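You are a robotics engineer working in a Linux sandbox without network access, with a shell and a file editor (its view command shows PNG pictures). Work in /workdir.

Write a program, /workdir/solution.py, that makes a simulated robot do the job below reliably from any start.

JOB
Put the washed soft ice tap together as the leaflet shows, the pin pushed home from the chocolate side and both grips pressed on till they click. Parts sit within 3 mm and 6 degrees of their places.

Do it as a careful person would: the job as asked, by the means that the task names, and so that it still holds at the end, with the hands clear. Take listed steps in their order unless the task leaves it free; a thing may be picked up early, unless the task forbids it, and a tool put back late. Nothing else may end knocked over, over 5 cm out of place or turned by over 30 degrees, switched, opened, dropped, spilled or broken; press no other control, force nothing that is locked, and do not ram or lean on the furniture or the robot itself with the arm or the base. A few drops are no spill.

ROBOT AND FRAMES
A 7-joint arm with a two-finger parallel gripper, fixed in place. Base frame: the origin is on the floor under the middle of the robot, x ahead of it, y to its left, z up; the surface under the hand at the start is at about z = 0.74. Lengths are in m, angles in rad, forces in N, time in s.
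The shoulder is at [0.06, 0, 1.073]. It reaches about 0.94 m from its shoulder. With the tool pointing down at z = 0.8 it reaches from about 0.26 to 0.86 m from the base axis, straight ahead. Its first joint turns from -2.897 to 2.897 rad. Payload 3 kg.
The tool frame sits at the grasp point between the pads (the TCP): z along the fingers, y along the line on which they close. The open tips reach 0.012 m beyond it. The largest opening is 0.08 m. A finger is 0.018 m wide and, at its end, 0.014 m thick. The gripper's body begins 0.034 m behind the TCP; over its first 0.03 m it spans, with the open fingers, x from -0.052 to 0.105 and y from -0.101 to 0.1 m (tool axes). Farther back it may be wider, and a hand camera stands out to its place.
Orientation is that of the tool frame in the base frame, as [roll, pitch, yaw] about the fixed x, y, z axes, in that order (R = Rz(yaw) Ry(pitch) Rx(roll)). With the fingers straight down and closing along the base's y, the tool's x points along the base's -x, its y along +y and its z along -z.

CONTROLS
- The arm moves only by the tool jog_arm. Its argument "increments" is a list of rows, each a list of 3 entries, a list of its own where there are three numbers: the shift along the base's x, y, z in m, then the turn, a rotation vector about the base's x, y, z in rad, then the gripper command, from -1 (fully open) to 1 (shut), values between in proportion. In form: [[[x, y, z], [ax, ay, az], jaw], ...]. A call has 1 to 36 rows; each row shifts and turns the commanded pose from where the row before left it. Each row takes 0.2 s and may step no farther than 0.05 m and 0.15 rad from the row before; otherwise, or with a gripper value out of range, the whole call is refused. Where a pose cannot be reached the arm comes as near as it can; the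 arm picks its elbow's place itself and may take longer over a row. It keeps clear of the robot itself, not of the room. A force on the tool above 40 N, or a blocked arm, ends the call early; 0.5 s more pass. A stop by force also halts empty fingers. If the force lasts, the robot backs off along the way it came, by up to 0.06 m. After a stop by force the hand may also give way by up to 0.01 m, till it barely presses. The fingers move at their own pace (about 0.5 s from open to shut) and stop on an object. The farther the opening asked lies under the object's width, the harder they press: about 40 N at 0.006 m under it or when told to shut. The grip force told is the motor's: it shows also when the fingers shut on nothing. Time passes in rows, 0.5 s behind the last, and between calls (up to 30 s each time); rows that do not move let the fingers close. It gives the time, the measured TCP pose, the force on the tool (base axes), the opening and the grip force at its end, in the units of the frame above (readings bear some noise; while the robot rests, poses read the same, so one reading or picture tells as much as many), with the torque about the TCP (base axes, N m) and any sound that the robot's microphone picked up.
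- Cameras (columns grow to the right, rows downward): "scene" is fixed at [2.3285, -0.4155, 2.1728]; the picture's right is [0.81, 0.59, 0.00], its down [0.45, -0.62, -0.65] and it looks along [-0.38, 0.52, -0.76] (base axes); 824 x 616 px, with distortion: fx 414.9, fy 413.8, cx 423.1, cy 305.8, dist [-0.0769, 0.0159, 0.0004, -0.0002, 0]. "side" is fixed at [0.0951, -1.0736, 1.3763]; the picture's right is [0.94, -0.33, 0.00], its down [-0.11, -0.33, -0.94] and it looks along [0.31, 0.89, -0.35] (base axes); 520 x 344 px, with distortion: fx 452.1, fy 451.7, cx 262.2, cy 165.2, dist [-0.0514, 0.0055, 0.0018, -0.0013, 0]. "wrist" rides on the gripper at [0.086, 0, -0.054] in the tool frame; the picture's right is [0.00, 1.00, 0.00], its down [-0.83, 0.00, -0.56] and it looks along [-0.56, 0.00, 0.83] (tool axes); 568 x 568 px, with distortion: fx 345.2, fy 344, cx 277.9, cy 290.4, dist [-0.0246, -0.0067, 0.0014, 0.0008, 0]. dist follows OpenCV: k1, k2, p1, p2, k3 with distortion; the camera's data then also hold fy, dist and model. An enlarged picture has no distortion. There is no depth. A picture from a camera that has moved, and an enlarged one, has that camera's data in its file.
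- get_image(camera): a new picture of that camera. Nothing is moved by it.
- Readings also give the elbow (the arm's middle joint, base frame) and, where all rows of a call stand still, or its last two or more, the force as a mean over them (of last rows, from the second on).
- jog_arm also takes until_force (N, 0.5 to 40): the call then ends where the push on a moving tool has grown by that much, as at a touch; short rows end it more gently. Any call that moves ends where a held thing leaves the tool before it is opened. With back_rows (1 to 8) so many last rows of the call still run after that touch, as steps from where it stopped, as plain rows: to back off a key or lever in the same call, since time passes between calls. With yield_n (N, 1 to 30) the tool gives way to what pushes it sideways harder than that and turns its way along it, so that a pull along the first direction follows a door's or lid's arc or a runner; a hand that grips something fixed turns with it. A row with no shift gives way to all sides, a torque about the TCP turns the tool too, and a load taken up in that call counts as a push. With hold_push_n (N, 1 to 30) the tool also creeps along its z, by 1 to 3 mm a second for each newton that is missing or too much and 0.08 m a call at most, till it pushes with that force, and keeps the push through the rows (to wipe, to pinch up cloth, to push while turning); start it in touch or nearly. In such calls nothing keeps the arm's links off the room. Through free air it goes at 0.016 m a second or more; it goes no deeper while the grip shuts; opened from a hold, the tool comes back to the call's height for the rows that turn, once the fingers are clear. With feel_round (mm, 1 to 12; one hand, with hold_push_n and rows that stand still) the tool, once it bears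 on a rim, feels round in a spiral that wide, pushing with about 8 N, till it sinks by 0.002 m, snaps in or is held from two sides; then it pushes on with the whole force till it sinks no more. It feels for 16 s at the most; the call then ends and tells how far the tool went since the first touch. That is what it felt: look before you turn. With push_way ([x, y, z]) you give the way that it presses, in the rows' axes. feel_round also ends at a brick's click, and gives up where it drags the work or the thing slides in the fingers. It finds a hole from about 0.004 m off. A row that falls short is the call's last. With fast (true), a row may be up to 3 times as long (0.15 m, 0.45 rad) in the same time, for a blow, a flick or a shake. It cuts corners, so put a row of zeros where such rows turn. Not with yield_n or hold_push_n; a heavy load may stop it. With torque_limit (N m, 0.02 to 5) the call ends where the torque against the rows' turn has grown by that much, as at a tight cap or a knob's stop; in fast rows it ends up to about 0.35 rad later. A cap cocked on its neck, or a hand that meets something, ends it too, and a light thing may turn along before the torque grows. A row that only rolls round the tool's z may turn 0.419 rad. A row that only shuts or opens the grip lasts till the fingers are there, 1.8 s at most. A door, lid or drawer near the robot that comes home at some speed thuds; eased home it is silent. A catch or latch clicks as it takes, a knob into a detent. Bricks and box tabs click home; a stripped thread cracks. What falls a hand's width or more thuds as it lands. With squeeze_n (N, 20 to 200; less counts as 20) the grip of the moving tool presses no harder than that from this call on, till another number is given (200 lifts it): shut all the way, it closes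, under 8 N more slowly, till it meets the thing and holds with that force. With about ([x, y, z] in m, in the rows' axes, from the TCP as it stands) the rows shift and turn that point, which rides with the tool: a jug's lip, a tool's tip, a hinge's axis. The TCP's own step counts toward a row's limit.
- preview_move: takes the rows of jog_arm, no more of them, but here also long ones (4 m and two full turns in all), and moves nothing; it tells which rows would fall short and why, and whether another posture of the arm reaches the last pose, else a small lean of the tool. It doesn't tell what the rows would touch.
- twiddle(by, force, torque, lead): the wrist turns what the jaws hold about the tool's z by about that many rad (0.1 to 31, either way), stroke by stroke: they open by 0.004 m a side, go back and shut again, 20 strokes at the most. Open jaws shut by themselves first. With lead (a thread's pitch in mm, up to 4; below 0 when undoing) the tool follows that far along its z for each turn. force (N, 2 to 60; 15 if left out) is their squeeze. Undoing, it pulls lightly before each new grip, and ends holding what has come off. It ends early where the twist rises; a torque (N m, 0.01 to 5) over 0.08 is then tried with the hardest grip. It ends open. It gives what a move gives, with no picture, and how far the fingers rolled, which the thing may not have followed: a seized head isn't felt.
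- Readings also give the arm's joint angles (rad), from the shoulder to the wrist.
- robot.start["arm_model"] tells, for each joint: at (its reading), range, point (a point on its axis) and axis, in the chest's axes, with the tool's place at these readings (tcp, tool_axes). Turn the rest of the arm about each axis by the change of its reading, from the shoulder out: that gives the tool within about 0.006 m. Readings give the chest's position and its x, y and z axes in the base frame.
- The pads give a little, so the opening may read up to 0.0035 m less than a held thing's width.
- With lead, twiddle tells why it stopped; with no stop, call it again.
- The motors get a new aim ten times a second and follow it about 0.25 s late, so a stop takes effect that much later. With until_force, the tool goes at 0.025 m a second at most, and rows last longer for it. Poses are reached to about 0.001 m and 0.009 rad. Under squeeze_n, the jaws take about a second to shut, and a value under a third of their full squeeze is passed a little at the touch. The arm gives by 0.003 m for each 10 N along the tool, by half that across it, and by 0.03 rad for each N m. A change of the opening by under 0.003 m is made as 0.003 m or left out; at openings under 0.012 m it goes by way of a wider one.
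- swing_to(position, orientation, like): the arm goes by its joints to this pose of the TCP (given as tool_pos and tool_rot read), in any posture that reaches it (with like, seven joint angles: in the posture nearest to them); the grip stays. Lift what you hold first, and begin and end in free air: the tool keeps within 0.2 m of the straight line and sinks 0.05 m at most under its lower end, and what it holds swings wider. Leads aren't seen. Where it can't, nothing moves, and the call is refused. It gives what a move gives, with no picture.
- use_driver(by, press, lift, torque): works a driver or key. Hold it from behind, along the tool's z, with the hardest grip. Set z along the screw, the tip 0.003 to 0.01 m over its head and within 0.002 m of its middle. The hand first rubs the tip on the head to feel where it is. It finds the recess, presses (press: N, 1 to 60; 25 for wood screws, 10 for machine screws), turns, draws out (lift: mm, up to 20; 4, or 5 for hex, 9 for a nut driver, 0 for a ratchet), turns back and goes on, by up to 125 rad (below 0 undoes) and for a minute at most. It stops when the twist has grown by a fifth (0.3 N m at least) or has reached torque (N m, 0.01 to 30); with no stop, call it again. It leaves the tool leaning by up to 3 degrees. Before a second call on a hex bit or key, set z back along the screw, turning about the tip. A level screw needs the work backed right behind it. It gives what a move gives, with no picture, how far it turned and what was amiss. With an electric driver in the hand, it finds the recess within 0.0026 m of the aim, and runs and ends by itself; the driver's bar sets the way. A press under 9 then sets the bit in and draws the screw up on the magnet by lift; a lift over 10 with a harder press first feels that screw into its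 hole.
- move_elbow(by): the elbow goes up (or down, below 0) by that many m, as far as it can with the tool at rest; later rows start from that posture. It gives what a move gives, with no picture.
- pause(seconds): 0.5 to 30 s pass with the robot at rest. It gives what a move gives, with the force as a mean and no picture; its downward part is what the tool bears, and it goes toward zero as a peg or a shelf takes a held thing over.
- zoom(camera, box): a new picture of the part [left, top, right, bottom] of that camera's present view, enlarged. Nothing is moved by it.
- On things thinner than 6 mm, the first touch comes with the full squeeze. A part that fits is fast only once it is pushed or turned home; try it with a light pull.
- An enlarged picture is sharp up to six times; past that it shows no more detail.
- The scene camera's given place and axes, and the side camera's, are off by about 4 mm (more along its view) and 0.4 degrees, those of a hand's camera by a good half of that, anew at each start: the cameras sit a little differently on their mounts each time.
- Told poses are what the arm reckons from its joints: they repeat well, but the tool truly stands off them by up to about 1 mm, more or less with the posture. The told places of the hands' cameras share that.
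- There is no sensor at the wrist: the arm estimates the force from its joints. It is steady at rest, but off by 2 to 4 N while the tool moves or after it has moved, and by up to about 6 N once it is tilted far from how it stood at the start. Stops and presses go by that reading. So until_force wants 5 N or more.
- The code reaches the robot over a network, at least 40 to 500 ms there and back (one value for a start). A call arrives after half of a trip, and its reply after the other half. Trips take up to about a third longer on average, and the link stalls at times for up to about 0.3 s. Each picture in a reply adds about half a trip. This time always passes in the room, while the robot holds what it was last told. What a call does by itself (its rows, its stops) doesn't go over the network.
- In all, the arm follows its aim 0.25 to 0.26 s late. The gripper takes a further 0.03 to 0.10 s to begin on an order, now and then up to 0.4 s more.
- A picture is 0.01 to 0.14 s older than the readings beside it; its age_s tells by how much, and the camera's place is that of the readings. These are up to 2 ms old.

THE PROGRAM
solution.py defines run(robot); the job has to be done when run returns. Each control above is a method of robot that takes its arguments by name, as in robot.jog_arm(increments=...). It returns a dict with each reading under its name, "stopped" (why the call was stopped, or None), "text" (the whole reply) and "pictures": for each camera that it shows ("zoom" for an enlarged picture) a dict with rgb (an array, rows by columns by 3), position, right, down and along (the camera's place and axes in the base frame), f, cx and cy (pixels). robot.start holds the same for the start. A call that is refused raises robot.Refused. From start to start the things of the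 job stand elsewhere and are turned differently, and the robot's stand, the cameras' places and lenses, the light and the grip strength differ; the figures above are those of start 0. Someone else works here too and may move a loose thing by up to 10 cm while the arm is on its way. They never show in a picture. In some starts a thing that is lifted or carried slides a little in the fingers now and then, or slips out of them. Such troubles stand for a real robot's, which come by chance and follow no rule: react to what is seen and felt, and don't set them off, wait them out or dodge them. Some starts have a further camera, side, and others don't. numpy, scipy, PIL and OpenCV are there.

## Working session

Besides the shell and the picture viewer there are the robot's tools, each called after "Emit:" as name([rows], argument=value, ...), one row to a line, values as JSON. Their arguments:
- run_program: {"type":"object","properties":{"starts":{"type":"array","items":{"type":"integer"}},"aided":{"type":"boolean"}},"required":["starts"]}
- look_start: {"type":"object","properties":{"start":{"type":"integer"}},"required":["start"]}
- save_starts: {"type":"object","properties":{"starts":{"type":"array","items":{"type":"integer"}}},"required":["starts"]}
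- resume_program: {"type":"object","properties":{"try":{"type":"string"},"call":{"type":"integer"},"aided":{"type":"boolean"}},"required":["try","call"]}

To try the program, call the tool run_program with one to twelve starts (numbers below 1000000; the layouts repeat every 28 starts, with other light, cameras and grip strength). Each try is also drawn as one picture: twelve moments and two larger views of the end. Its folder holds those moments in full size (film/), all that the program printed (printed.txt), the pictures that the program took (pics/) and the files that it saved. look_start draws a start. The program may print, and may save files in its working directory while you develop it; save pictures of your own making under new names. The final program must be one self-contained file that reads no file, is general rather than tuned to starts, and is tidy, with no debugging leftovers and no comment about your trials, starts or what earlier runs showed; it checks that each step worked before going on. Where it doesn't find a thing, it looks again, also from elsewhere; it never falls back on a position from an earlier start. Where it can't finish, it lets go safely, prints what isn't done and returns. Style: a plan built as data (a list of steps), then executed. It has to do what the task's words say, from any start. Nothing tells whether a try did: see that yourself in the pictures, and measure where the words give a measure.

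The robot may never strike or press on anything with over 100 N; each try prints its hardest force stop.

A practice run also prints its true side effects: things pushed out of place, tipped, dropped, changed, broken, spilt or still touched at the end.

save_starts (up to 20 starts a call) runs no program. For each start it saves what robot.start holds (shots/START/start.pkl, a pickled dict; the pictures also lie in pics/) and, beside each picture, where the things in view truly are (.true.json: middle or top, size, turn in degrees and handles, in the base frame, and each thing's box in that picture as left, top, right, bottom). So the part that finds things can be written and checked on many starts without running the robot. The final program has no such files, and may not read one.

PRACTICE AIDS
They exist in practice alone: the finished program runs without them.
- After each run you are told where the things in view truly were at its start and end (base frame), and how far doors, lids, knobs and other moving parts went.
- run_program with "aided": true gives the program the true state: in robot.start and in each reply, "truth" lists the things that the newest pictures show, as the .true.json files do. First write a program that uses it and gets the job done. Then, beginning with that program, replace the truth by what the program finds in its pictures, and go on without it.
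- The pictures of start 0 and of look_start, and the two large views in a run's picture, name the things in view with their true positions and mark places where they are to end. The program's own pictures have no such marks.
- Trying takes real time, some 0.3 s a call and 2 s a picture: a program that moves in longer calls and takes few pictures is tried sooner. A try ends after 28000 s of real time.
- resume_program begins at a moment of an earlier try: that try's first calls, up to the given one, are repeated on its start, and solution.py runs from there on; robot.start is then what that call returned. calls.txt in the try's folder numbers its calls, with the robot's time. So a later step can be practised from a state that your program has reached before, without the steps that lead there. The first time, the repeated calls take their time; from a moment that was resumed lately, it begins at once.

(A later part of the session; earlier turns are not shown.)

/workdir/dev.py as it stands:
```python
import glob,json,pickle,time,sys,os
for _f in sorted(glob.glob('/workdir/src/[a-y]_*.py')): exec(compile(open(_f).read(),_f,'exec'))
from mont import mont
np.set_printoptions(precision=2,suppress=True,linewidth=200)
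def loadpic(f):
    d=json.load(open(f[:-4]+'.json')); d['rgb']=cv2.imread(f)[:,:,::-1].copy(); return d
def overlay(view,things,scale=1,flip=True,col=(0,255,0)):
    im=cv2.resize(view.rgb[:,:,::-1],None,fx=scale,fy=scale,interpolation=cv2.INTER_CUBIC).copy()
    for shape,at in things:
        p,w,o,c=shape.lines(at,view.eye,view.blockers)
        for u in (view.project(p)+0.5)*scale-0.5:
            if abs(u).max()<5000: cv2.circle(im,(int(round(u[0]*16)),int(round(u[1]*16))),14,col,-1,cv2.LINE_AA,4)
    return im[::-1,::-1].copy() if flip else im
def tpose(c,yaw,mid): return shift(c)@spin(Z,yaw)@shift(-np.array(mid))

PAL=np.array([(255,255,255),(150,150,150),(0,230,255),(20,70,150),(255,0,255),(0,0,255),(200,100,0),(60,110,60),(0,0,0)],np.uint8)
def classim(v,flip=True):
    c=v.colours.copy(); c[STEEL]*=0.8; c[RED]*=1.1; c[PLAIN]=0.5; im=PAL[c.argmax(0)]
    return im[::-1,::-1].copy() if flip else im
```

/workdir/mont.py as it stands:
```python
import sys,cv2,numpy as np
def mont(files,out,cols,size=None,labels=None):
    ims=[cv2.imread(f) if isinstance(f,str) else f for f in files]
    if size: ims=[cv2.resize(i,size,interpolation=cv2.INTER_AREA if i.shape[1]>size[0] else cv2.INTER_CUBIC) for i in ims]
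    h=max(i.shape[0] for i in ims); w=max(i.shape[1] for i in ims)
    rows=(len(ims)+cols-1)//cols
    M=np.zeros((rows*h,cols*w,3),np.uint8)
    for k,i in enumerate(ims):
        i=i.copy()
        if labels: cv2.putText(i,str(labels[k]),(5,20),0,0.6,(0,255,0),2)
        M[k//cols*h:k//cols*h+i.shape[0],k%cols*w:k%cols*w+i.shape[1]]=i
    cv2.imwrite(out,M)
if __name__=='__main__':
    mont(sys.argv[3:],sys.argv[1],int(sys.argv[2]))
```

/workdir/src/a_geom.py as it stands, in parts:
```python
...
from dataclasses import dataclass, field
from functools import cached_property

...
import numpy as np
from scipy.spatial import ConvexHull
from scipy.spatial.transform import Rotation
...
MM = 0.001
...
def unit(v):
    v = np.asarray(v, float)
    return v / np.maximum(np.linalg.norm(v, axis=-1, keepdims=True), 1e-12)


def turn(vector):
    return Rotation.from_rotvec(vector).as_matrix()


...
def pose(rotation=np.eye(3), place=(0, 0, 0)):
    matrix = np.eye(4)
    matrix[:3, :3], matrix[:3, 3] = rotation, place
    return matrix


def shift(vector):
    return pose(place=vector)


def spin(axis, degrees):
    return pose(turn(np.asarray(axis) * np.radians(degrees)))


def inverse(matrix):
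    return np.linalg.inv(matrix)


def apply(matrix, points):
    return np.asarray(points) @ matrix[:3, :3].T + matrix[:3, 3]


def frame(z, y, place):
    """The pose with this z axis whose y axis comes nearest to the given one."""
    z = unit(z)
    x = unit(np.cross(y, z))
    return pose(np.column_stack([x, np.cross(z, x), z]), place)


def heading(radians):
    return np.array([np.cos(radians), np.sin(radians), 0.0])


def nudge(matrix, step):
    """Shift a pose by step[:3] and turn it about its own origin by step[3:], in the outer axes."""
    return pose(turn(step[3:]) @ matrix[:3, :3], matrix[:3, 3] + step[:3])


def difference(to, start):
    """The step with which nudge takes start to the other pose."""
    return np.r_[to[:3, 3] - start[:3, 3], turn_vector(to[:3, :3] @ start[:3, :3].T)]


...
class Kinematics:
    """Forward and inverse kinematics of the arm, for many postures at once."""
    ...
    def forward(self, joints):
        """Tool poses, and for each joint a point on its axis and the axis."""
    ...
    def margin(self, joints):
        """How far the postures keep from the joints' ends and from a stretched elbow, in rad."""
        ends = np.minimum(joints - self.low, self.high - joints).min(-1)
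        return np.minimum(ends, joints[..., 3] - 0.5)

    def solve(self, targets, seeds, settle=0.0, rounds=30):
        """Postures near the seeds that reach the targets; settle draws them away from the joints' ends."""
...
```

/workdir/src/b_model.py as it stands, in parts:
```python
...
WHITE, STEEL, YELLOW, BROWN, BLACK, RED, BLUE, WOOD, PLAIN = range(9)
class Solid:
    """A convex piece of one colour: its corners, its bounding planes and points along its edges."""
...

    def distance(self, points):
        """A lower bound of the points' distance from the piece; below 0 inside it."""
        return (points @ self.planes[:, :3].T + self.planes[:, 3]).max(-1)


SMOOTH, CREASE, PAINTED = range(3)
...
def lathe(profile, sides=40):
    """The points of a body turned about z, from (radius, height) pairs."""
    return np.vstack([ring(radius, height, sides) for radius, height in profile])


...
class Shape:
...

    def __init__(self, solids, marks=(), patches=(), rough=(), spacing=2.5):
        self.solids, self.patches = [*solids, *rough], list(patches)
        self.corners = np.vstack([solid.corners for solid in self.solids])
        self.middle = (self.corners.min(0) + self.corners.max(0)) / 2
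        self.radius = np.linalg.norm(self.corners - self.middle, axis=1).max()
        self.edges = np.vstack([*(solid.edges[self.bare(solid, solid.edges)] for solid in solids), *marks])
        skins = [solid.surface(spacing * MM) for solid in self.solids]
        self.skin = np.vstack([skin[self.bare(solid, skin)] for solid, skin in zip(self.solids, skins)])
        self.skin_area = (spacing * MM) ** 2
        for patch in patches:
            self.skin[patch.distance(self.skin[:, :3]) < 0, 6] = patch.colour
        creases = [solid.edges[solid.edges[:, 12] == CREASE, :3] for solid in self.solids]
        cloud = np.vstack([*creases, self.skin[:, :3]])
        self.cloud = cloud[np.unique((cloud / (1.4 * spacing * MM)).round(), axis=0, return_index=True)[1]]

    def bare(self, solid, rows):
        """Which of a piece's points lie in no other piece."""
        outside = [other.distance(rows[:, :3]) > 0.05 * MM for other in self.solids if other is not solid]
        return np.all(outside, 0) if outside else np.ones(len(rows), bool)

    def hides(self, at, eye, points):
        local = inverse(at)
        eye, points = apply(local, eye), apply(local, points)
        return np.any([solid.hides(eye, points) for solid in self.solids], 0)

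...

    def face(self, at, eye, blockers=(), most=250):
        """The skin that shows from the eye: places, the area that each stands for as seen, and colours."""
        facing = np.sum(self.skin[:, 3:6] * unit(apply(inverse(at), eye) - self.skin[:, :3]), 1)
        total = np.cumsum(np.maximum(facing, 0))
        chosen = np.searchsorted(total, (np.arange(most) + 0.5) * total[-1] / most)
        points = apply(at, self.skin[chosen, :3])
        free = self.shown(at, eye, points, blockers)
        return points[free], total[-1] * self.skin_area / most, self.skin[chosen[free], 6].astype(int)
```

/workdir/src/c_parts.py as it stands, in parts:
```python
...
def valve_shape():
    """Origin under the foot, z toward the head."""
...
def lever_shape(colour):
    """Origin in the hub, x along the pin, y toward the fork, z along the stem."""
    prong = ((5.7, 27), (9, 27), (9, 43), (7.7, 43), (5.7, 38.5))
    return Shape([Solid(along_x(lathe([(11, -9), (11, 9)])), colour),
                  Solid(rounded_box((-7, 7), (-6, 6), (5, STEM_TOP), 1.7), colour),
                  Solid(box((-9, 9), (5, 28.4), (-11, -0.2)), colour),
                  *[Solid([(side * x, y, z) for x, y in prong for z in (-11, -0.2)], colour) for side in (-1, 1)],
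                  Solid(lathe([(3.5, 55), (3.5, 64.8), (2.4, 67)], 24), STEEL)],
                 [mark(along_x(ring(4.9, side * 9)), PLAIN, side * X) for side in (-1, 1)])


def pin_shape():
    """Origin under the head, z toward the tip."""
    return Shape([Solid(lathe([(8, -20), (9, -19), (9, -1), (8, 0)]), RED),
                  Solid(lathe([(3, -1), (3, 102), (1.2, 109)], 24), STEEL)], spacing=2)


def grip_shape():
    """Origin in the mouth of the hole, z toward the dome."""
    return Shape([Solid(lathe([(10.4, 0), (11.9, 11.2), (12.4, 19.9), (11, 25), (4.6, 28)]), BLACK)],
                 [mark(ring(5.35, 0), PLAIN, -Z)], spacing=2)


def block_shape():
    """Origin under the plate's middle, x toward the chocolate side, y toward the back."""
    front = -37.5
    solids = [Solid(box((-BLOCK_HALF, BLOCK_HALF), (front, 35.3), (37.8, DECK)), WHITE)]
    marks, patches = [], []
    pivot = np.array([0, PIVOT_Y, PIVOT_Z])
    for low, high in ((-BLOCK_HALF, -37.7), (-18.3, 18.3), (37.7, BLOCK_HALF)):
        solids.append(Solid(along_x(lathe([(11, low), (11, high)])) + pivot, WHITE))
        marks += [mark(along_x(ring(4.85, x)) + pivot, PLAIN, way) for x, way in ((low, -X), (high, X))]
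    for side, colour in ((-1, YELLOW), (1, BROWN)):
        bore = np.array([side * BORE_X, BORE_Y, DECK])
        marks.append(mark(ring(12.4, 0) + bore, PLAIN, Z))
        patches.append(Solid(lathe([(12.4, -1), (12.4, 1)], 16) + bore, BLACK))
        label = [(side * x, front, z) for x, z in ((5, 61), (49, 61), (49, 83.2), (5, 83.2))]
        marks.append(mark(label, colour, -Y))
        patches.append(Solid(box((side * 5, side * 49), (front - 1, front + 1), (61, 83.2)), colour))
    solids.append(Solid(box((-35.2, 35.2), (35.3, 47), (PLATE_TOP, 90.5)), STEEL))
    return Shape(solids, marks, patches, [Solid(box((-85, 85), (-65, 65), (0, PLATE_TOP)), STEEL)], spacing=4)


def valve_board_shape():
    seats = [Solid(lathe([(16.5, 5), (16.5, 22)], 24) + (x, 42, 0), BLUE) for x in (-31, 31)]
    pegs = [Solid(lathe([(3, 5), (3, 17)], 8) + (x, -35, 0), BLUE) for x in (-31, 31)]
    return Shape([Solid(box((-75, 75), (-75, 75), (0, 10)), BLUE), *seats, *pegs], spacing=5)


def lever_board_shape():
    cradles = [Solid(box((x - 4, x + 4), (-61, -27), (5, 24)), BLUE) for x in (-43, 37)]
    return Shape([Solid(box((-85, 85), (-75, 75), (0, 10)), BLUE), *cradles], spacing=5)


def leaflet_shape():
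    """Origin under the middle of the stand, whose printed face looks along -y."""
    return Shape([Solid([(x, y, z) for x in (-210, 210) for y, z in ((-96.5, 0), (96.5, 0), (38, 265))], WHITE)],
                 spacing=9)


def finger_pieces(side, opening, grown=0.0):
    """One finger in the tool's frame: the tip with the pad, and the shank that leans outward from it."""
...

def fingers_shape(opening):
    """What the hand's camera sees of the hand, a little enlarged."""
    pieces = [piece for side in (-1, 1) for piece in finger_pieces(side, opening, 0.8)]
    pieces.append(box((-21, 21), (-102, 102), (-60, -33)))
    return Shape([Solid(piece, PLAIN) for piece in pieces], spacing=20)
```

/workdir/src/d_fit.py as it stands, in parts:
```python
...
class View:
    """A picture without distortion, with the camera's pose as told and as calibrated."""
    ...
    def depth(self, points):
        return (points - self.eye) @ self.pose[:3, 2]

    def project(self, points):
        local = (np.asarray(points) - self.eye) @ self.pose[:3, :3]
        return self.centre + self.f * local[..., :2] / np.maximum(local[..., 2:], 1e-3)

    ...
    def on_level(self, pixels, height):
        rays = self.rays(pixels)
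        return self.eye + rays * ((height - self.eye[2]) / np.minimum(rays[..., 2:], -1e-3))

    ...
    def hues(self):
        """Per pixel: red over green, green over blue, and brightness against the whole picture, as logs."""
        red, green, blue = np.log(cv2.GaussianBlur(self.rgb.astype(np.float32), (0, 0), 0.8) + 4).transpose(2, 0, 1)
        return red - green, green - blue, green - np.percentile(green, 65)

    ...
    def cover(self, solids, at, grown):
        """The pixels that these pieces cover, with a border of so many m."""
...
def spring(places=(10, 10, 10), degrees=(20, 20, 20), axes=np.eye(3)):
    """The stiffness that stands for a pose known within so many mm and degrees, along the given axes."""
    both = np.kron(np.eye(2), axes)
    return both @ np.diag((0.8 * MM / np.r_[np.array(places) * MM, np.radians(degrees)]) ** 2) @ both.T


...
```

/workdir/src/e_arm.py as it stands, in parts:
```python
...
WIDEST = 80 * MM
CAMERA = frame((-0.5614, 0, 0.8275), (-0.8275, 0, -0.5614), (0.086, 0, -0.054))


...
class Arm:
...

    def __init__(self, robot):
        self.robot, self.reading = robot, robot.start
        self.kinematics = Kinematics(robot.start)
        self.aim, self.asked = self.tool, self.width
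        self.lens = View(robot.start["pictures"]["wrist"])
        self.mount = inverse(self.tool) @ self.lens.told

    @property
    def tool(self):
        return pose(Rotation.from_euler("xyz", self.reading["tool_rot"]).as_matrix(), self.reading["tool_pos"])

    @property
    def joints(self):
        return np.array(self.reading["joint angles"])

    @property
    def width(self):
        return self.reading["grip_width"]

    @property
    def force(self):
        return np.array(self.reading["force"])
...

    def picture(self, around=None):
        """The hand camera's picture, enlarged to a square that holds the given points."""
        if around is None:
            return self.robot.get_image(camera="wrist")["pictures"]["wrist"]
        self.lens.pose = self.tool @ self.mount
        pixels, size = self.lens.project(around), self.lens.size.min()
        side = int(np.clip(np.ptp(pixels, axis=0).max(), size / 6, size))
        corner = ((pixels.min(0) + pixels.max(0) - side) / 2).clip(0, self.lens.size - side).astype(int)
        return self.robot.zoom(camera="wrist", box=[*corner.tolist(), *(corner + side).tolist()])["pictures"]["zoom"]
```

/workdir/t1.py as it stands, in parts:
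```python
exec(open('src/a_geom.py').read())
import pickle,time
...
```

```bash
cd /workdir; python3 - <<'E'
import re
s=open('src/e_arm.py').read()
s=s.replace('''CAMERA = frame((-0.5614, 0, 0.8275), (-0.8275, 0, -0.5614), (0.086, 0, -0.054))
''','')
s=s.replace('''        self.mount = inverse(self.tool) @ self.lens.told
''','''        self.mounts = [inverse(self.tool) @ self.lens.told]
''')
s=s.replace('''    @property
    def joints(self):''','''    @property
    def mount(self):
        """The hand camera's told pose in the tool's frame, as a mean over all pictures."""
        return nudge(self.mounts[0], np.mean([difference(mount, self.mounts[0]) for mount in self.mounts], 0))

    @property
    def joints(self):''')
s=s[:s.index('    def picture(')]+'''    def picture(self, around=None):
        """The hand camera's picture; if points are given, enlarged to a square that holds them."""
        if around is None:
            picture = self.robot.get_image(camera="wrist")["pictures"]["wrist"]
        else:
            self.lens.pose = self.tool @ self.mount
            pixels, size = self.lens.project(around), self.lens.size.min()
            side = int(np.clip(np.ptp(pixels, axis=0).max(), size / 6, size))
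            corner = ((pixels.min(0) + pixels.max(0) - side) / 2).clip(0, self.lens.size - side).astype(int)
            box = [*corner.tolist(), *(corner + side).tolist()]
            picture = self.robot.zoom(camera="wrist", box=box)["pictures"]["zoom"]
        self.mounts.append(inverse(self.tool) @ frame(picture["along"], picture["down"], picture["position"]))
        return picture
'''
open('src/e_arm.py','w').write(s)
s=open('src/a_geom.py').read()
s=s.replace('from scipy.spatial import ConvexHull','from scipy.spatial import ConvexHull, cKDTree')
s=s.replace('''def frame(z, y, place):''','''def apply_each(matrices, points):
    """The points as each of the poses carries them."""
    return points @ matrices[:, :3, :3].transpose(0, 2, 1) + matrices[:, None, :3, 3]


def frame(z, y, place):''')
open('src/a_geom.py','w').write(s)
s=open('src/b_model.py').read()
s=s.replace('''    def hides(self, at, eye, points):
        local''','''    def distance(self, points):
        return np.min([solid.distance(points) for solid in self.solids], 0)

    def hides(self, at, eye, points):
        local''')
open('src/b_model.py','w').write(s)
E
cat > src/f_room.py <<'E'


# ---------------------------------------------------------------- keeping clear of things

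FINGER = [Solid(piece, PLAIN) for piece in finger_pieces(1, 0)]
PALM = [Solid(piece, PLAIN) for piece in (
    [(x * half, y * 102, z) for z, half in ((-34, 19), (-60, 25), (-100, 33)) for x in (-1, 1) for y in (-1, 1)],
    box((-53, 0), (-17, 17), (-80, -44)),
    box((0, 111), (-17, 17), (-110, -45)),
    lathe([(55, -100), (90, -125), (90, -175)], 10))]
SIGHT = 40 * MM


def hand_corners(opening):
    finger = np.vstack([solid.corners for solid in FINGER]) + Y * opening / 2
    return np.vstack([finger, finger * (1, -1, 1), *(solid.corners for solid in PALM)])


def hand_distance(points, opening, fingers=True):
    """How near the nearest of these points, given in the tool's frame, comes to the hand."""
    if not len(points):
        return SIGHT
    folded = np.column_stack([points[:, 0], np.abs(points[:, 1]) - opening / 2, points[:, 2]])
    return min([solid.distance(points).min() for solid in PALM]
               + [solid.distance(folded).min() for solid in FINGER if fingers])


class Obstacles:
    """The table and some things on it, for telling how far the robot would keep from them, up to SIGHT."""

    def __init__(self, table, things):
        self.table, self.things = table, list(things)
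        self.cloud = np.vstack([np.zeros((1, 3)), *(apply(at, shape.cloud) for shape, at in self.things)])
        self.tree = cKDTree(self.cloud)

    def point_gaps(self, points):
        gaps = np.minimum(points[..., 2] - self.table, SIGHT)
        for shape, at in self.things:
            local = apply(inverse(at), points)
            near = np.all((local > shape.corners.min(0) - SIGHT) & (local < shape.corners.max(0) + SIGHT), -1)
            near &= gaps > 0
            if near.any():
                gaps[near] = np.minimum(gaps[near], shape.distance(local[near]))
        return gaps

    def hand_gaps(self, tools, opening, load=None):
        """For each tool pose the gap round the hand and round its load, a cloud in the tool's frame."""
        tools, corners = np.asarray(tools), hand_corners(opening)
        gaps = self.point_gaps(apply_each(tools, corners if load is None else np.vstack([corners, load]))).min(1)
        low, high = corners.min(0) - SIGHT / 2, corners.max(0) + SIGHT / 2
        for k in np.flatnonzero(gaps > 0):
            local = (self.cloud - tools[k, :3, 3]) @ tools[k, :3, :3]
            local = local[np.all((local > low) & (local < high), 1)]
            gaps[k] = min(gaps[k], hand_distance(local, opening))
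        return gaps

    def link_gaps(self, joint_points):
        """For each posture the gap round the forearm and the wrist."""
        elbow, wrist, flange = joint_points[:, 3], joint_points[:, 5], joint_points[:, 6]
        balls = np.stack([elbow, (2 * elbow + wrist) / 3, (elbow + 2 * wrist) / 3, wrist, flange], 1)
        gaps = np.minimum(self.tree.query(balls)[0], balls[..., 2] - self.table)
        return np.minimum((gaps - np.array([90, 100, 125, 115, 85]) * MM).min(1), SIGHT)


def find_route(kinematics, obstacles, joints, goal, goal_joints, opening, load=None):
    """Poses and postures to swing through, clear of everything and no higher than need be, or None."""
    def gaps(postures):
        tools, points, _ = kinematics.forward(postures)
        return tools, np.minimum(obstacles.hand_gaps(tools, opening, load), obstacles.link_gaps(points))

    def passable(first, last):
        count = int(np.abs(last - first) @ (0.8, 0.8, 0.6, 0.6, 0.3, 0.35, 0.15) / (12 * MM)) + 3
        share = np.linspace(0, 1, count)
        tools, room = gaps(first + share[:, None] * (last - first))
        places = tools[:, :3, 3]
        travelled = np.linalg.norm(np.diff(apply_each(tools, hand_corners(opening)), axis=0), axis=2).max(1)
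        travelled = np.r_[0, np.cumsum(travelled)]
        needed = np.minimum(room[0] + 0.1 * travelled, room[-1] + 0.1 * (travelled[-1] - travelled)) - 2 * MM
        stray = np.linalg.norm(places - places[0] - share[:, None] * (places[-1] - places[0]), axis=1).max()
        sag = min(places[0, 2], places[-1, 2]) - places[:, 2].min()
        return np.all(room >= np.minimum(needed, 18 * MM)) and stray < 0.15 and sag < 0.035

    def raised(tool, posture):
        inward = unit((kinematics.shoulder - tool[:3, 3]) * (1, 1, 0))
        return [(shift(up * Z + back * inward) @ tool, posture)
                for up, back in ((0.04, 0), (0.09, 0), (0.08, 0.06), (0.16, 0.04), (0.16, 0.16), (0.26, 0.2))]

    start = kinematics.forward(joints)[0][0]
    if passable(joints, goal_joints):
        return [(goal, goal_joints)]
    stops = raised(start, joints) + raised(goal, goal_joints)
    for share, up, reach in itertools.product((0.5, 0.25, 0.75), (0.25, 0.38), (0.45,)):
        posture = joints + share * (goal_joints - joints)
        tool = kinematics.forward(posture)[0][0]
        place = kinematics.shoulder * (1, 1, 0) + reach * heading(posture[0]) + (obstacles.table + up) * Z
        stops.append((pose(tool[:3, :3], place), posture))
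    postures, reached = kinematics.solve(*zip(*stops), settle=0.3)
    usable = reached & (kinematics.margin(postures) > 0.05) & (gaps(postures)[1] > 10 * MM)
    nodes = [(start, joints), *((stop[0], posture) for stop, posture, ok in zip(stops, postures, usable) if ok),
             (goal, goal_joints)]
    queue, visited = [(0.0, [0])], set()
    while queue:
        queue.sort()
        cost, path = queue.pop(0)
        here = path[-1]
        if here in visited or (here and not passable(nodes[path[-2]][1], nodes[here][1])):
            continue
        if here == len(nodes) - 1:
            return [nodes[k] for k in path[1:]]
        visited.add(here)
        queue += [(cost + 0.05 + np.linalg.norm(node[0][:3, 3] - nodes[here][0][:3, 3]), [*path, k])
                  for k, node in enumerate(nodes) if k not in visited]
    return None
E
cat > t7.py <<'E'
from dev import *
t=time.time()
S=dict(block=block_shape(),leaf=leaflet_shape(),lb=lever_board_shape(),vb=valve_board_shape(),valve=valve_shape(),lever=lever_shape(YELLOW),pin=pin_shape(),grip=grip_shape())
print(time.time()-t,{k:(len(v.cloud),len(v.edges),sum(len(s.planes) for s in v.solids)) for k,v in S.items()})
st=pickle.load(open('shots/0/start.pkl','rb')); K=Kinematics(st)
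ob=Obstacles(0.74,[(S['block'],tpose([.642,.143,.74],-161,[0,0,0])),(S['leaf'],tpose([.896,.181,.74],-91,[0,0,0])),(S['lb'],tpose([.595,-.075,.74],-90,[0,0,0])),(S['vb'],tpose([.595,.365,.74],-90,[0,0,0]))])
A=frame(-Z,Y,[.66,.4,.86]); B=frame(-Z,-X,[.66,-.1,.84])
t=time.time(); q,m=K.postures([A,B]); print(time.time()-t,q,m)
t=time.time(); r=find_route(K,ob,q[0],B,q[1],0.04); print(time.time()-t,[x[0][:3,3] for x in r])
t=time.time(); g=ob.hand_gaps([A]*200,0.04); print(time.time()-t,g[0])
E
python3 t7.py
```

```text
0.1498727798461914 {'block': (2999, 3950, 144), 'leaf': (2465, 695, 5), 'lb': (1162, 608, 18), 'vb': (1094, 1224, 78), 'valve': (495, 2864, 150), 'lever': (546, 2042, 226), 'pin': (456, 1968, 172), 'grip': (329, 1680, 162)}
0.006955623626708984 [[ 0.6   0.78 -0.01  1.46  0.01  0.9   0.58]
 [-0.17  0.51  0.    2.   -0.    0.63 -1.74]] [0.95 1.04]
0.9241724014282227 [array([ 0.66, -0.1 ,  0.93]), array([ 0.66, -0.1 ,  0.84])]
0.044222354888916016 0.04
```

```bash
cd /workdir; python3 - <<'E'
s=open('src/b_model.py').read()
s=s[:s.index('\n    def face(')]
s=s.replace('''        self.skin = np.vstack([skin[self.bare(solid, skin)] for solid, skin in zip(self.solids, skins)])
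        self.skin_area = (spacing * MM) ** 2
        for patch in patches:
            self.skin[patch.distance(self.skin[:, :3]) < 0, 6] = patch.colour
        creases = [solid.edges[solid.edges[:, 12] == CREASE, :3] for solid in self.solids]
        cloud = np.vstack([*creases, self.skin[:, :3]])
''','''        skin = np.vstack([skin[self.bare(solid, skin)] for solid, skin in zip(self.solids, skins)])
        for patch in patches:
            skin[patch.distance(skin[:, :3]) < 0, 6] = patch.colour
        self.dots = skin[np.linspace(0, len(skin) - 1, dots).astype(int)]
        self.mean_outline = len(skin) * (spacing * MM) ** 2 / 4
        creases = [solid.edges[solid.edges[:, 12] == CREASE, :3] for solid in self.solids]
        cloud = np.vstack([*creases, skin[:, :3]])
''')
s=s.replace('''rough=(), spacing=2.5):
        self.solids, self.patches = [*solids, *rough], list(patches)''','''rough=(), spacing=2.5, dots=220):
        self.solids = [*solids, *rough]''')
open('src/b_model.py','w').write(s)
s=open('src/c_parts.py').read()
s=s.replace('STEEL)], spacing=4)','STEEL)],\n                 spacing=4, dots=900)').replace('*pegs], spacing=5)','*pegs], spacing=5, dots=700)').replace('*cradles], spacing=5)','*cradles], spacing=5, dots=700)').replace('spacing=9)','spacing=9, dots=900)')
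s=s.replace('def fingers_shape(opening):','@lru_cache(maxsize=None)\ndef fingers_shape(opening):')
open('src/c_parts.py','w').write(s)
s=open('src/a_geom.py').read()
s=s.replace('import cached_property','import cached_property, lru_cache')
open('src/a_geom.py','w').write(s)
E
cat > src/dd_search.py <<'E'


# ---------------------------------------------------------------- searching pictures by colour


def evidence(view, known):
    """Per colour and pixel, from -1 to 1; 0 on the fingers, on known things and on a rim round the picture."""
    unknown = np.ones(view.size[::-1], bool)
    for shape, at in [*view.blockers, *known]:
        unknown &= ~view.cover(shape.solids, at, 1.5 * MM)
    unknown[[0, -1]] = unknown[:, [0, -1]] = False
    return (2 * view.colours - 1) * unknown


def colour_scores(views, maps, shape, poses):
    """How well the shape, at each of the poses, covers pixels of its own colours; near 1 at best."""
    points = apply_each(poses, shape.dots[:, :3]).astype(np.float32)
    normals = (shape.dots[:, 3:6] @ poses[:, :3, :3].transpose(0, 2, 1)).astype(np.float32)
    colours, total = shape.dots[:, 6].astype(int), 0
    for view, colour_map in zip(views, maps):
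        sight = unit(view.eye - apply_each(poses, shape.middle[None]))
        facing = np.maximum(np.einsum("nki,nji->nk", normals, sight.astype(np.float32)), 0)
        pixels = (view.project(points) + 0.5).clip(0, view.size - 1).astype(int)
        total += np.sum(facing * colour_map[colours, pixels[..., 1], pixels[..., 0]], 1)
    return 4 * total / (len(colours) * len(views))


def pose_distances(shape, poses, other, turned):
    """How far a shape's points lie apart between each of the poses and another; turned shapes may spin."""
    marks = shape.middle + shape.radius * (np.array([Z, -Z]) if turned else np.vstack([np.eye(3), -np.eye(3)]))
    return np.linalg.norm(apply_each(poses, marks) - apply(other, marks), axis=2).max(1)


def distinct(shape, poses, scores, count, turned, apart=0.45):
    """The indices of the best poses that differ from one another."""
    scores, chosen = scores.copy(), []
    while len(chosen) < count and scores.max() > -np.inf:
        chosen.append(scores.argmax())
        scores[pose_distances(shape, poses, poses[chosen[-1]], turned) < apart * shape.radius] = -np.inf
    return chosen


def colour_search(views, maps, shape, poses, spread, keep, turned=False, upright=False):
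    """Improve the best of these poses by ever smaller random steps; gives poses and scores, best first."""
    random, poses = np.random.default_rng(0), np.asarray(poses)
    scores = colour_scores(views, maps, shape, poses)
    freedom = np.array([1, 1, 0, 0, 0, 1] if upright else [1] * 6)
    sizes = freedom * np.r_[[spread] * 3, [min(spread / shape.radius, 0.25)] * 3]
    for scale in (1, 1, 0.7, 0.5, 0.35, 0.25, 0.15, 0.1):
        chosen = distinct(shape, poses, scores, keep, turned)
        parents = np.repeat(poses[chosen] @ shift(shape.middle), 36, 0)
        steps = random.normal(size=(len(parents), 6)) * sizes * scale * (random.random((len(parents), 6)) < 0.6)
        parents[:, :3, :3] = turn(steps[:, 3:]) @ parents[:, :3, :3]
        parents[:, :3, 3] += steps[:, :3]
        children = parents @ shift(-shape.middle)
        poses = np.vstack([poses[chosen], children])
        scores = np.r_[scores[chosen], colour_scores(views, maps, shape, children)]
    chosen = distinct(shape, poses, scores, keep, turned)
    return poses[chosen], scores[chosen]


def blobs(view, colour_map, level, thinnest):
    """Patches of a colour that are so many m thick at least: places on that level, areas in m², pixel masks."""
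    scale = view.f / (view.eye[2] - level)
    size = max(2, round(thinnest * scale))
    mask = cv2.morphologyEx((colour_map > 0).astype(np.uint8), cv2.MORPH_OPEN, np.ones((size, size), np.uint8))
    count, labels, stats, centres = cv2.connectedComponentsWithStats(mask)
    places = view.on_level(centres, level)
    areas = stats[:, cv2.CC_STAT_AREA] * (view.depth(places) / view.f) ** 2
    return [(places[k], areas[k], labels == k) for k in 1 + np.argsort(-areas[1:])[:30]]
E
cat > t8.py <<'E'
from dev import *
S=dict(block=block_shape(),leaf=leaflet_shape(),lb=lever_board_shape(),vb=valve_board_shape())
def M(o): return pose(Rotation.from_euler('xyz',o['tool_rot']).as_matrix(),o['tool_pos'])
ims=[]
for s in range(10):
    st,L=pickle.load(open(f'runs/008_start{s}/survey.pkl','rb'))
    t0=time.time()
    v=View(st['pictures']['wrist']); px=np.mgrid[0:568:4,0:568:4].reshape(2,-1).T
    near=np.linalg.norm((v.on_level(px,0.74)-st['tool_pos'])[:,:2],axis=1)<0.13
    tint=[np.median(h[px[near,1],px[near,0]]) for h in v.hues[:2]]
    views=[]; truth={}
    for sw,o in L:
        v=View(o['pictures']['wrist'],tint=tint); v.blockers=[(fingers_shape(0.08),M(o))]; views.append(v)
        for t in o['truth']: truth[t['name']]=t
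    known=[]; out=f'{s} tint {np.round(tint,2)}'
    for name,tn,col,lev,mid in (('leaf','soft ice tap leaflet',WHITE,0.08,0),('block','soft ice tap block',WHITE,0.07,0),('lb','lever board',BLUE,0.01,0),('vb','valve board',BLUE,0.01,0)):
        sh=S[name]; maps=[evidence(v,known) for v in views]
        B=[b for v,m in zip(views,maps) for b in blobs(v,m[col],0.74+lev,0.012) if b[1]>0.002 and np.linalg.norm(b[0][:2])<1.1]
        seeds=[shift([b[0][0],b[0][1],0.74])@spin(Z,a) for b in B for a in range(0,360,15)]
        P,sc=colour_search(views,maps,sh,seeds,0.2*sh.radius,6,upright=True)
        at=fit(views,sh,P[0],(8,5,3,2),spring((10,10,.5),(.2,.2,10)),blockers=known)
        known.append((sh,at))
        t=truth.get(tn)
        e=((at[:2,3]-t['centre'][:2])*1000).round(),round((np.degrees(np.arctan2(at[1,0],at[0,0]))-t['yaw']+180)%360-180,1) if t else None
        out+=f' | {name} {sc[:2]} {e[0]} {e[1]}'
    print(out,round(time.time()-t0,1))
    ims.append(overlay(views[1],known))
mont(ims[:6],'v/a.png',3)
E
python3 t8.py
```

```text
Traceback (most recent call last):
  File "/workdir/t8.py", line 13, in <module>
    v=View(o['pictures']['wrist'],tint=tint); v.blockers=[(fingers_shape(0.08),M(o))]; views.append(v)
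                                                                               ~^^^
  File "/workdir/t8.py", line 3, in M
    def M(o): return pose(Rotation.from_euler('xyz',o['tool_rot']).as_matrix(),o['tool_pos'])
                                                    ~^^^^^^^^^^^^
KeyError: 'tool_rot'
```

```bash
cd /workdir; sed -i 's/M(o))\]; views/M(sw))]; views/' t8.py; python3 t8.py
```

```text
Traceback (most recent call last):
  File "/workdir/t8.py", line 17, in <module>
    sh=S[name]; maps=[evidence(v,known) for v in views]
                      ^^^^^^^^
NameError: name 'evidence' is not defined
```

```bash
cd /workdir; mv src/dd_search.py src/d_search.py; python3 t8.py
```

```text
0 tint [0.2  0.34] | leaf [0.34 0.33] [7. 0.] 4.4 | block [0.89 0.82] [0. 1.] -0.3 | lb [0.75 0.72] [-1.  1.] -0.1 | vb [0.83 0.83] [-1.  1.] -89.9 1.1Traceback (most recent call last):
  File "/workdir/t8.py", line 24, in <module>
    e=((at[:2,3]-t['centre'][:2])*1000).round(),round((np.degrees(np.arctan2(at[1,0],at[0,0]))-t['yaw']+180)%360-180,1) if t else None
                 ~^^^^^^^^^^
TypeError: 'NoneType' object is not subscriptable
```

```bash
cd /workdir; cat >> dev.py <<'E'
def M(o): return pose(Rotation.from_euler('xyz',o['tool_rot']).as_matrix(),o['tool_pos'])
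def truths(s):
    out=[]
    for k in (s%28,s%28+28):
        for f in glob.glob(f'/workdir/shots/{k}/pics/*.true.json'):
            for t in json.load(open(f))['things']:
                if not any(u['name']==t['name'] and np.linalg.norm(np.subtract(u['centre'],t['centre']))<0.004 for u in out): out.append(t)
    return out
E
python3 - <<'E'
s=open('/workdir/t8.py').read()
s=s.replace("truth={}","truth={t['name']:t for t in truths(s)}")
s=s.replace("e=((at[:2,3]-t['centre'][:2])*1000).round(),round((np.degrees(np.arctan2(at[1,0],at[0,0]))-t['yaw']+180)%360-180,1) if t else None","e=(((at[:2,3]-t['centre'][:2])*1000).round(),round((np.degrees(np.arctan2(at[1,0],at[0,0]))-t['yaw']+180)%360-180,1)) if t else ('-','-')")
open('/workdir/t8.py','w').write(s)
E
python3 t8.py
```

```text
0 tint [0.2  0.34] | leaf [0.34 0.33] [7. 0.] 4.4 | block [0.89 0.82] [0. 1.] -0.3 | lb [0.75 0.72] [-1.  1.] -0.1 | vb [0.83 0.83] [-1.  1.] -89.9 1.1
1 tint [0.23 0.37] | leaf [0.28 0.25] - - | block [0.69 0.65] [4. 6.] 0.3 | lb [0.73 0.65] [5. 3.] -0.2 | vb [0.81 0.79] [1. 6.] 90.1 1.0
2 tint [0.07 0.25] | leaf [0.15 0.13] - - | block [0.6  0.56] [ 1. -2.] -0.2 | lb [0.82 0.81] [-0. -2.] -179.8 | vb [0.71 0.68] [ 1. -3.] 0.2 1.0
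3 tint [0.24 0.35] | leaf [0.37 0.34] [ 2. 16.] -0.3 | block [0.95 0.84] [ 0. -2.] 0.2 | lb [0.69 0.67] [  5. 420.] 6.7 | vb [0.65 0.64] [  -4. -421.] -97.7 1.1
4 tint [0.19 0.35] | leaf [0.35 0.34] [ 2. -4.] 0.2 | block [0.92 0.89] [-1. -3.] -2.0 | lb [0.79 0.75] [-1. -5.] -179.8 | vb [0.7 0.7] [ 1. -3.] 89.5 1.1
5 tint [0.13 0.29] | leaf [0.26 0.24] - - | block [0.7  0.64] [ 0. -4.] -0.2 | lb [0.72 0.7 ] [-1. -5.] 0.3 | vb [0.87 0.86] [ 2. -3.] 89.6 1.0
6 tint [0.22 0.32] | leaf [0.19 0.17] - - | block [0.71 0.64] [2. 3.] 0.4 | lb [0.66 0.65] [-297.  323.] -95.4 | vb [0.61 0.56] [ 314. -317.] -85.4 1.1
7 tint [0.2  0.35] | leaf [0.21 0.2 ] - - | block [0.58 0.55] [3. 1.] -0.9 | lb [0.69 0.68] [-296.  304.] -1.4 | vb [0.77 0.75] [ 306. -312.] 92.0 1.0
8 tint [0.23 0.36] | leaf [0.36 0.36] [ 6. -1.] 177.8 | block [0.8  0.69] [-1.  4.] -0.5 | lb [1.02 0.99] [-3.  4.] 179.7 | vb [0.37 0.35] [-4.  4.] -0.2 1.1
9 tint [0.17 0.29] | leaf [0.29 0.29] [25. -9.] 168.9 | block [0.84 0.75] [ 3. -0.] 0.1 | lb [0.71 0.7 ] [ -1. 458.] 96.3 | vb [0.72 0.67] [  -4. -451.] -96.9 1.0
```

View /workdir/v/a.png

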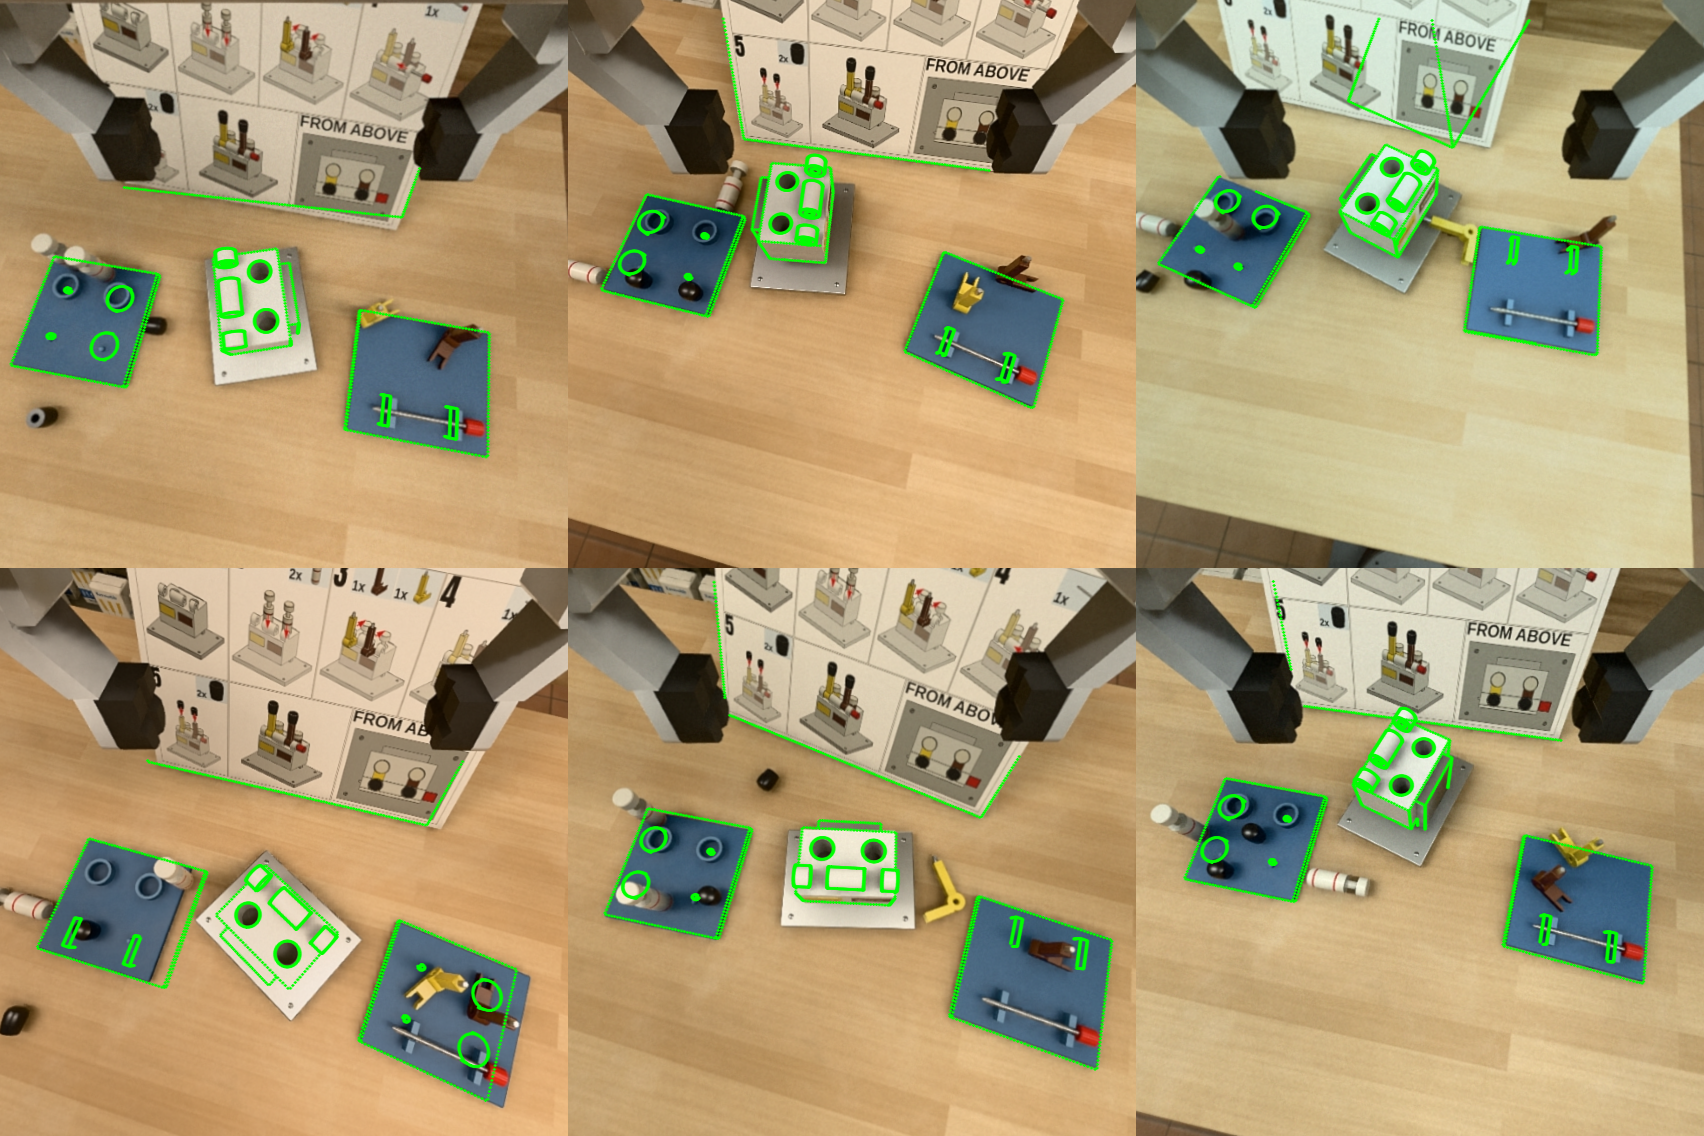

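```bash
cd /workdir; cat > t9.py <<'E'
from dev import *
ims=[]
for s in (0,2,6,7,8,9):
    st,L=pickle.load(open(f'runs/008_start{s}/survey.pkl','rb'))
    v=View(st['pictures']['wrist']); px=np.mgrid[0:568:4,0:568:4].reshape(2,-1).T
    near=np.linalg.norm((v.on_level(px,0.74)-st['tool_pos'])[:,:2],axis=1)<0.13
    tint=[np.median(h[px[near,1],px[near,0]]) for h in v.hues[:2]]
    v=View(L[1][1]['pictures']['wrist'],tint=tint)
    a=v.hues[0]+v.hues[1]-sum(tint)
    im=cv2.applyColorMap(np.clip((a+0.3)/0.4*255,0,255).astype(np.uint8),cv2.COLORMAP_JET)[::-1,::-1].copy()
    im[:,:12]=cv2.applyColorMap(np.repeat(np.linspace(255,0,568)[:,None],12,1).astype(np.uint8),cv2.COLORMAP_JET)
    ims.append(im)
mont(ims,'v/a.png',3,size=(420,420))
E
python3 t9.py
```

```text
(no output)
```

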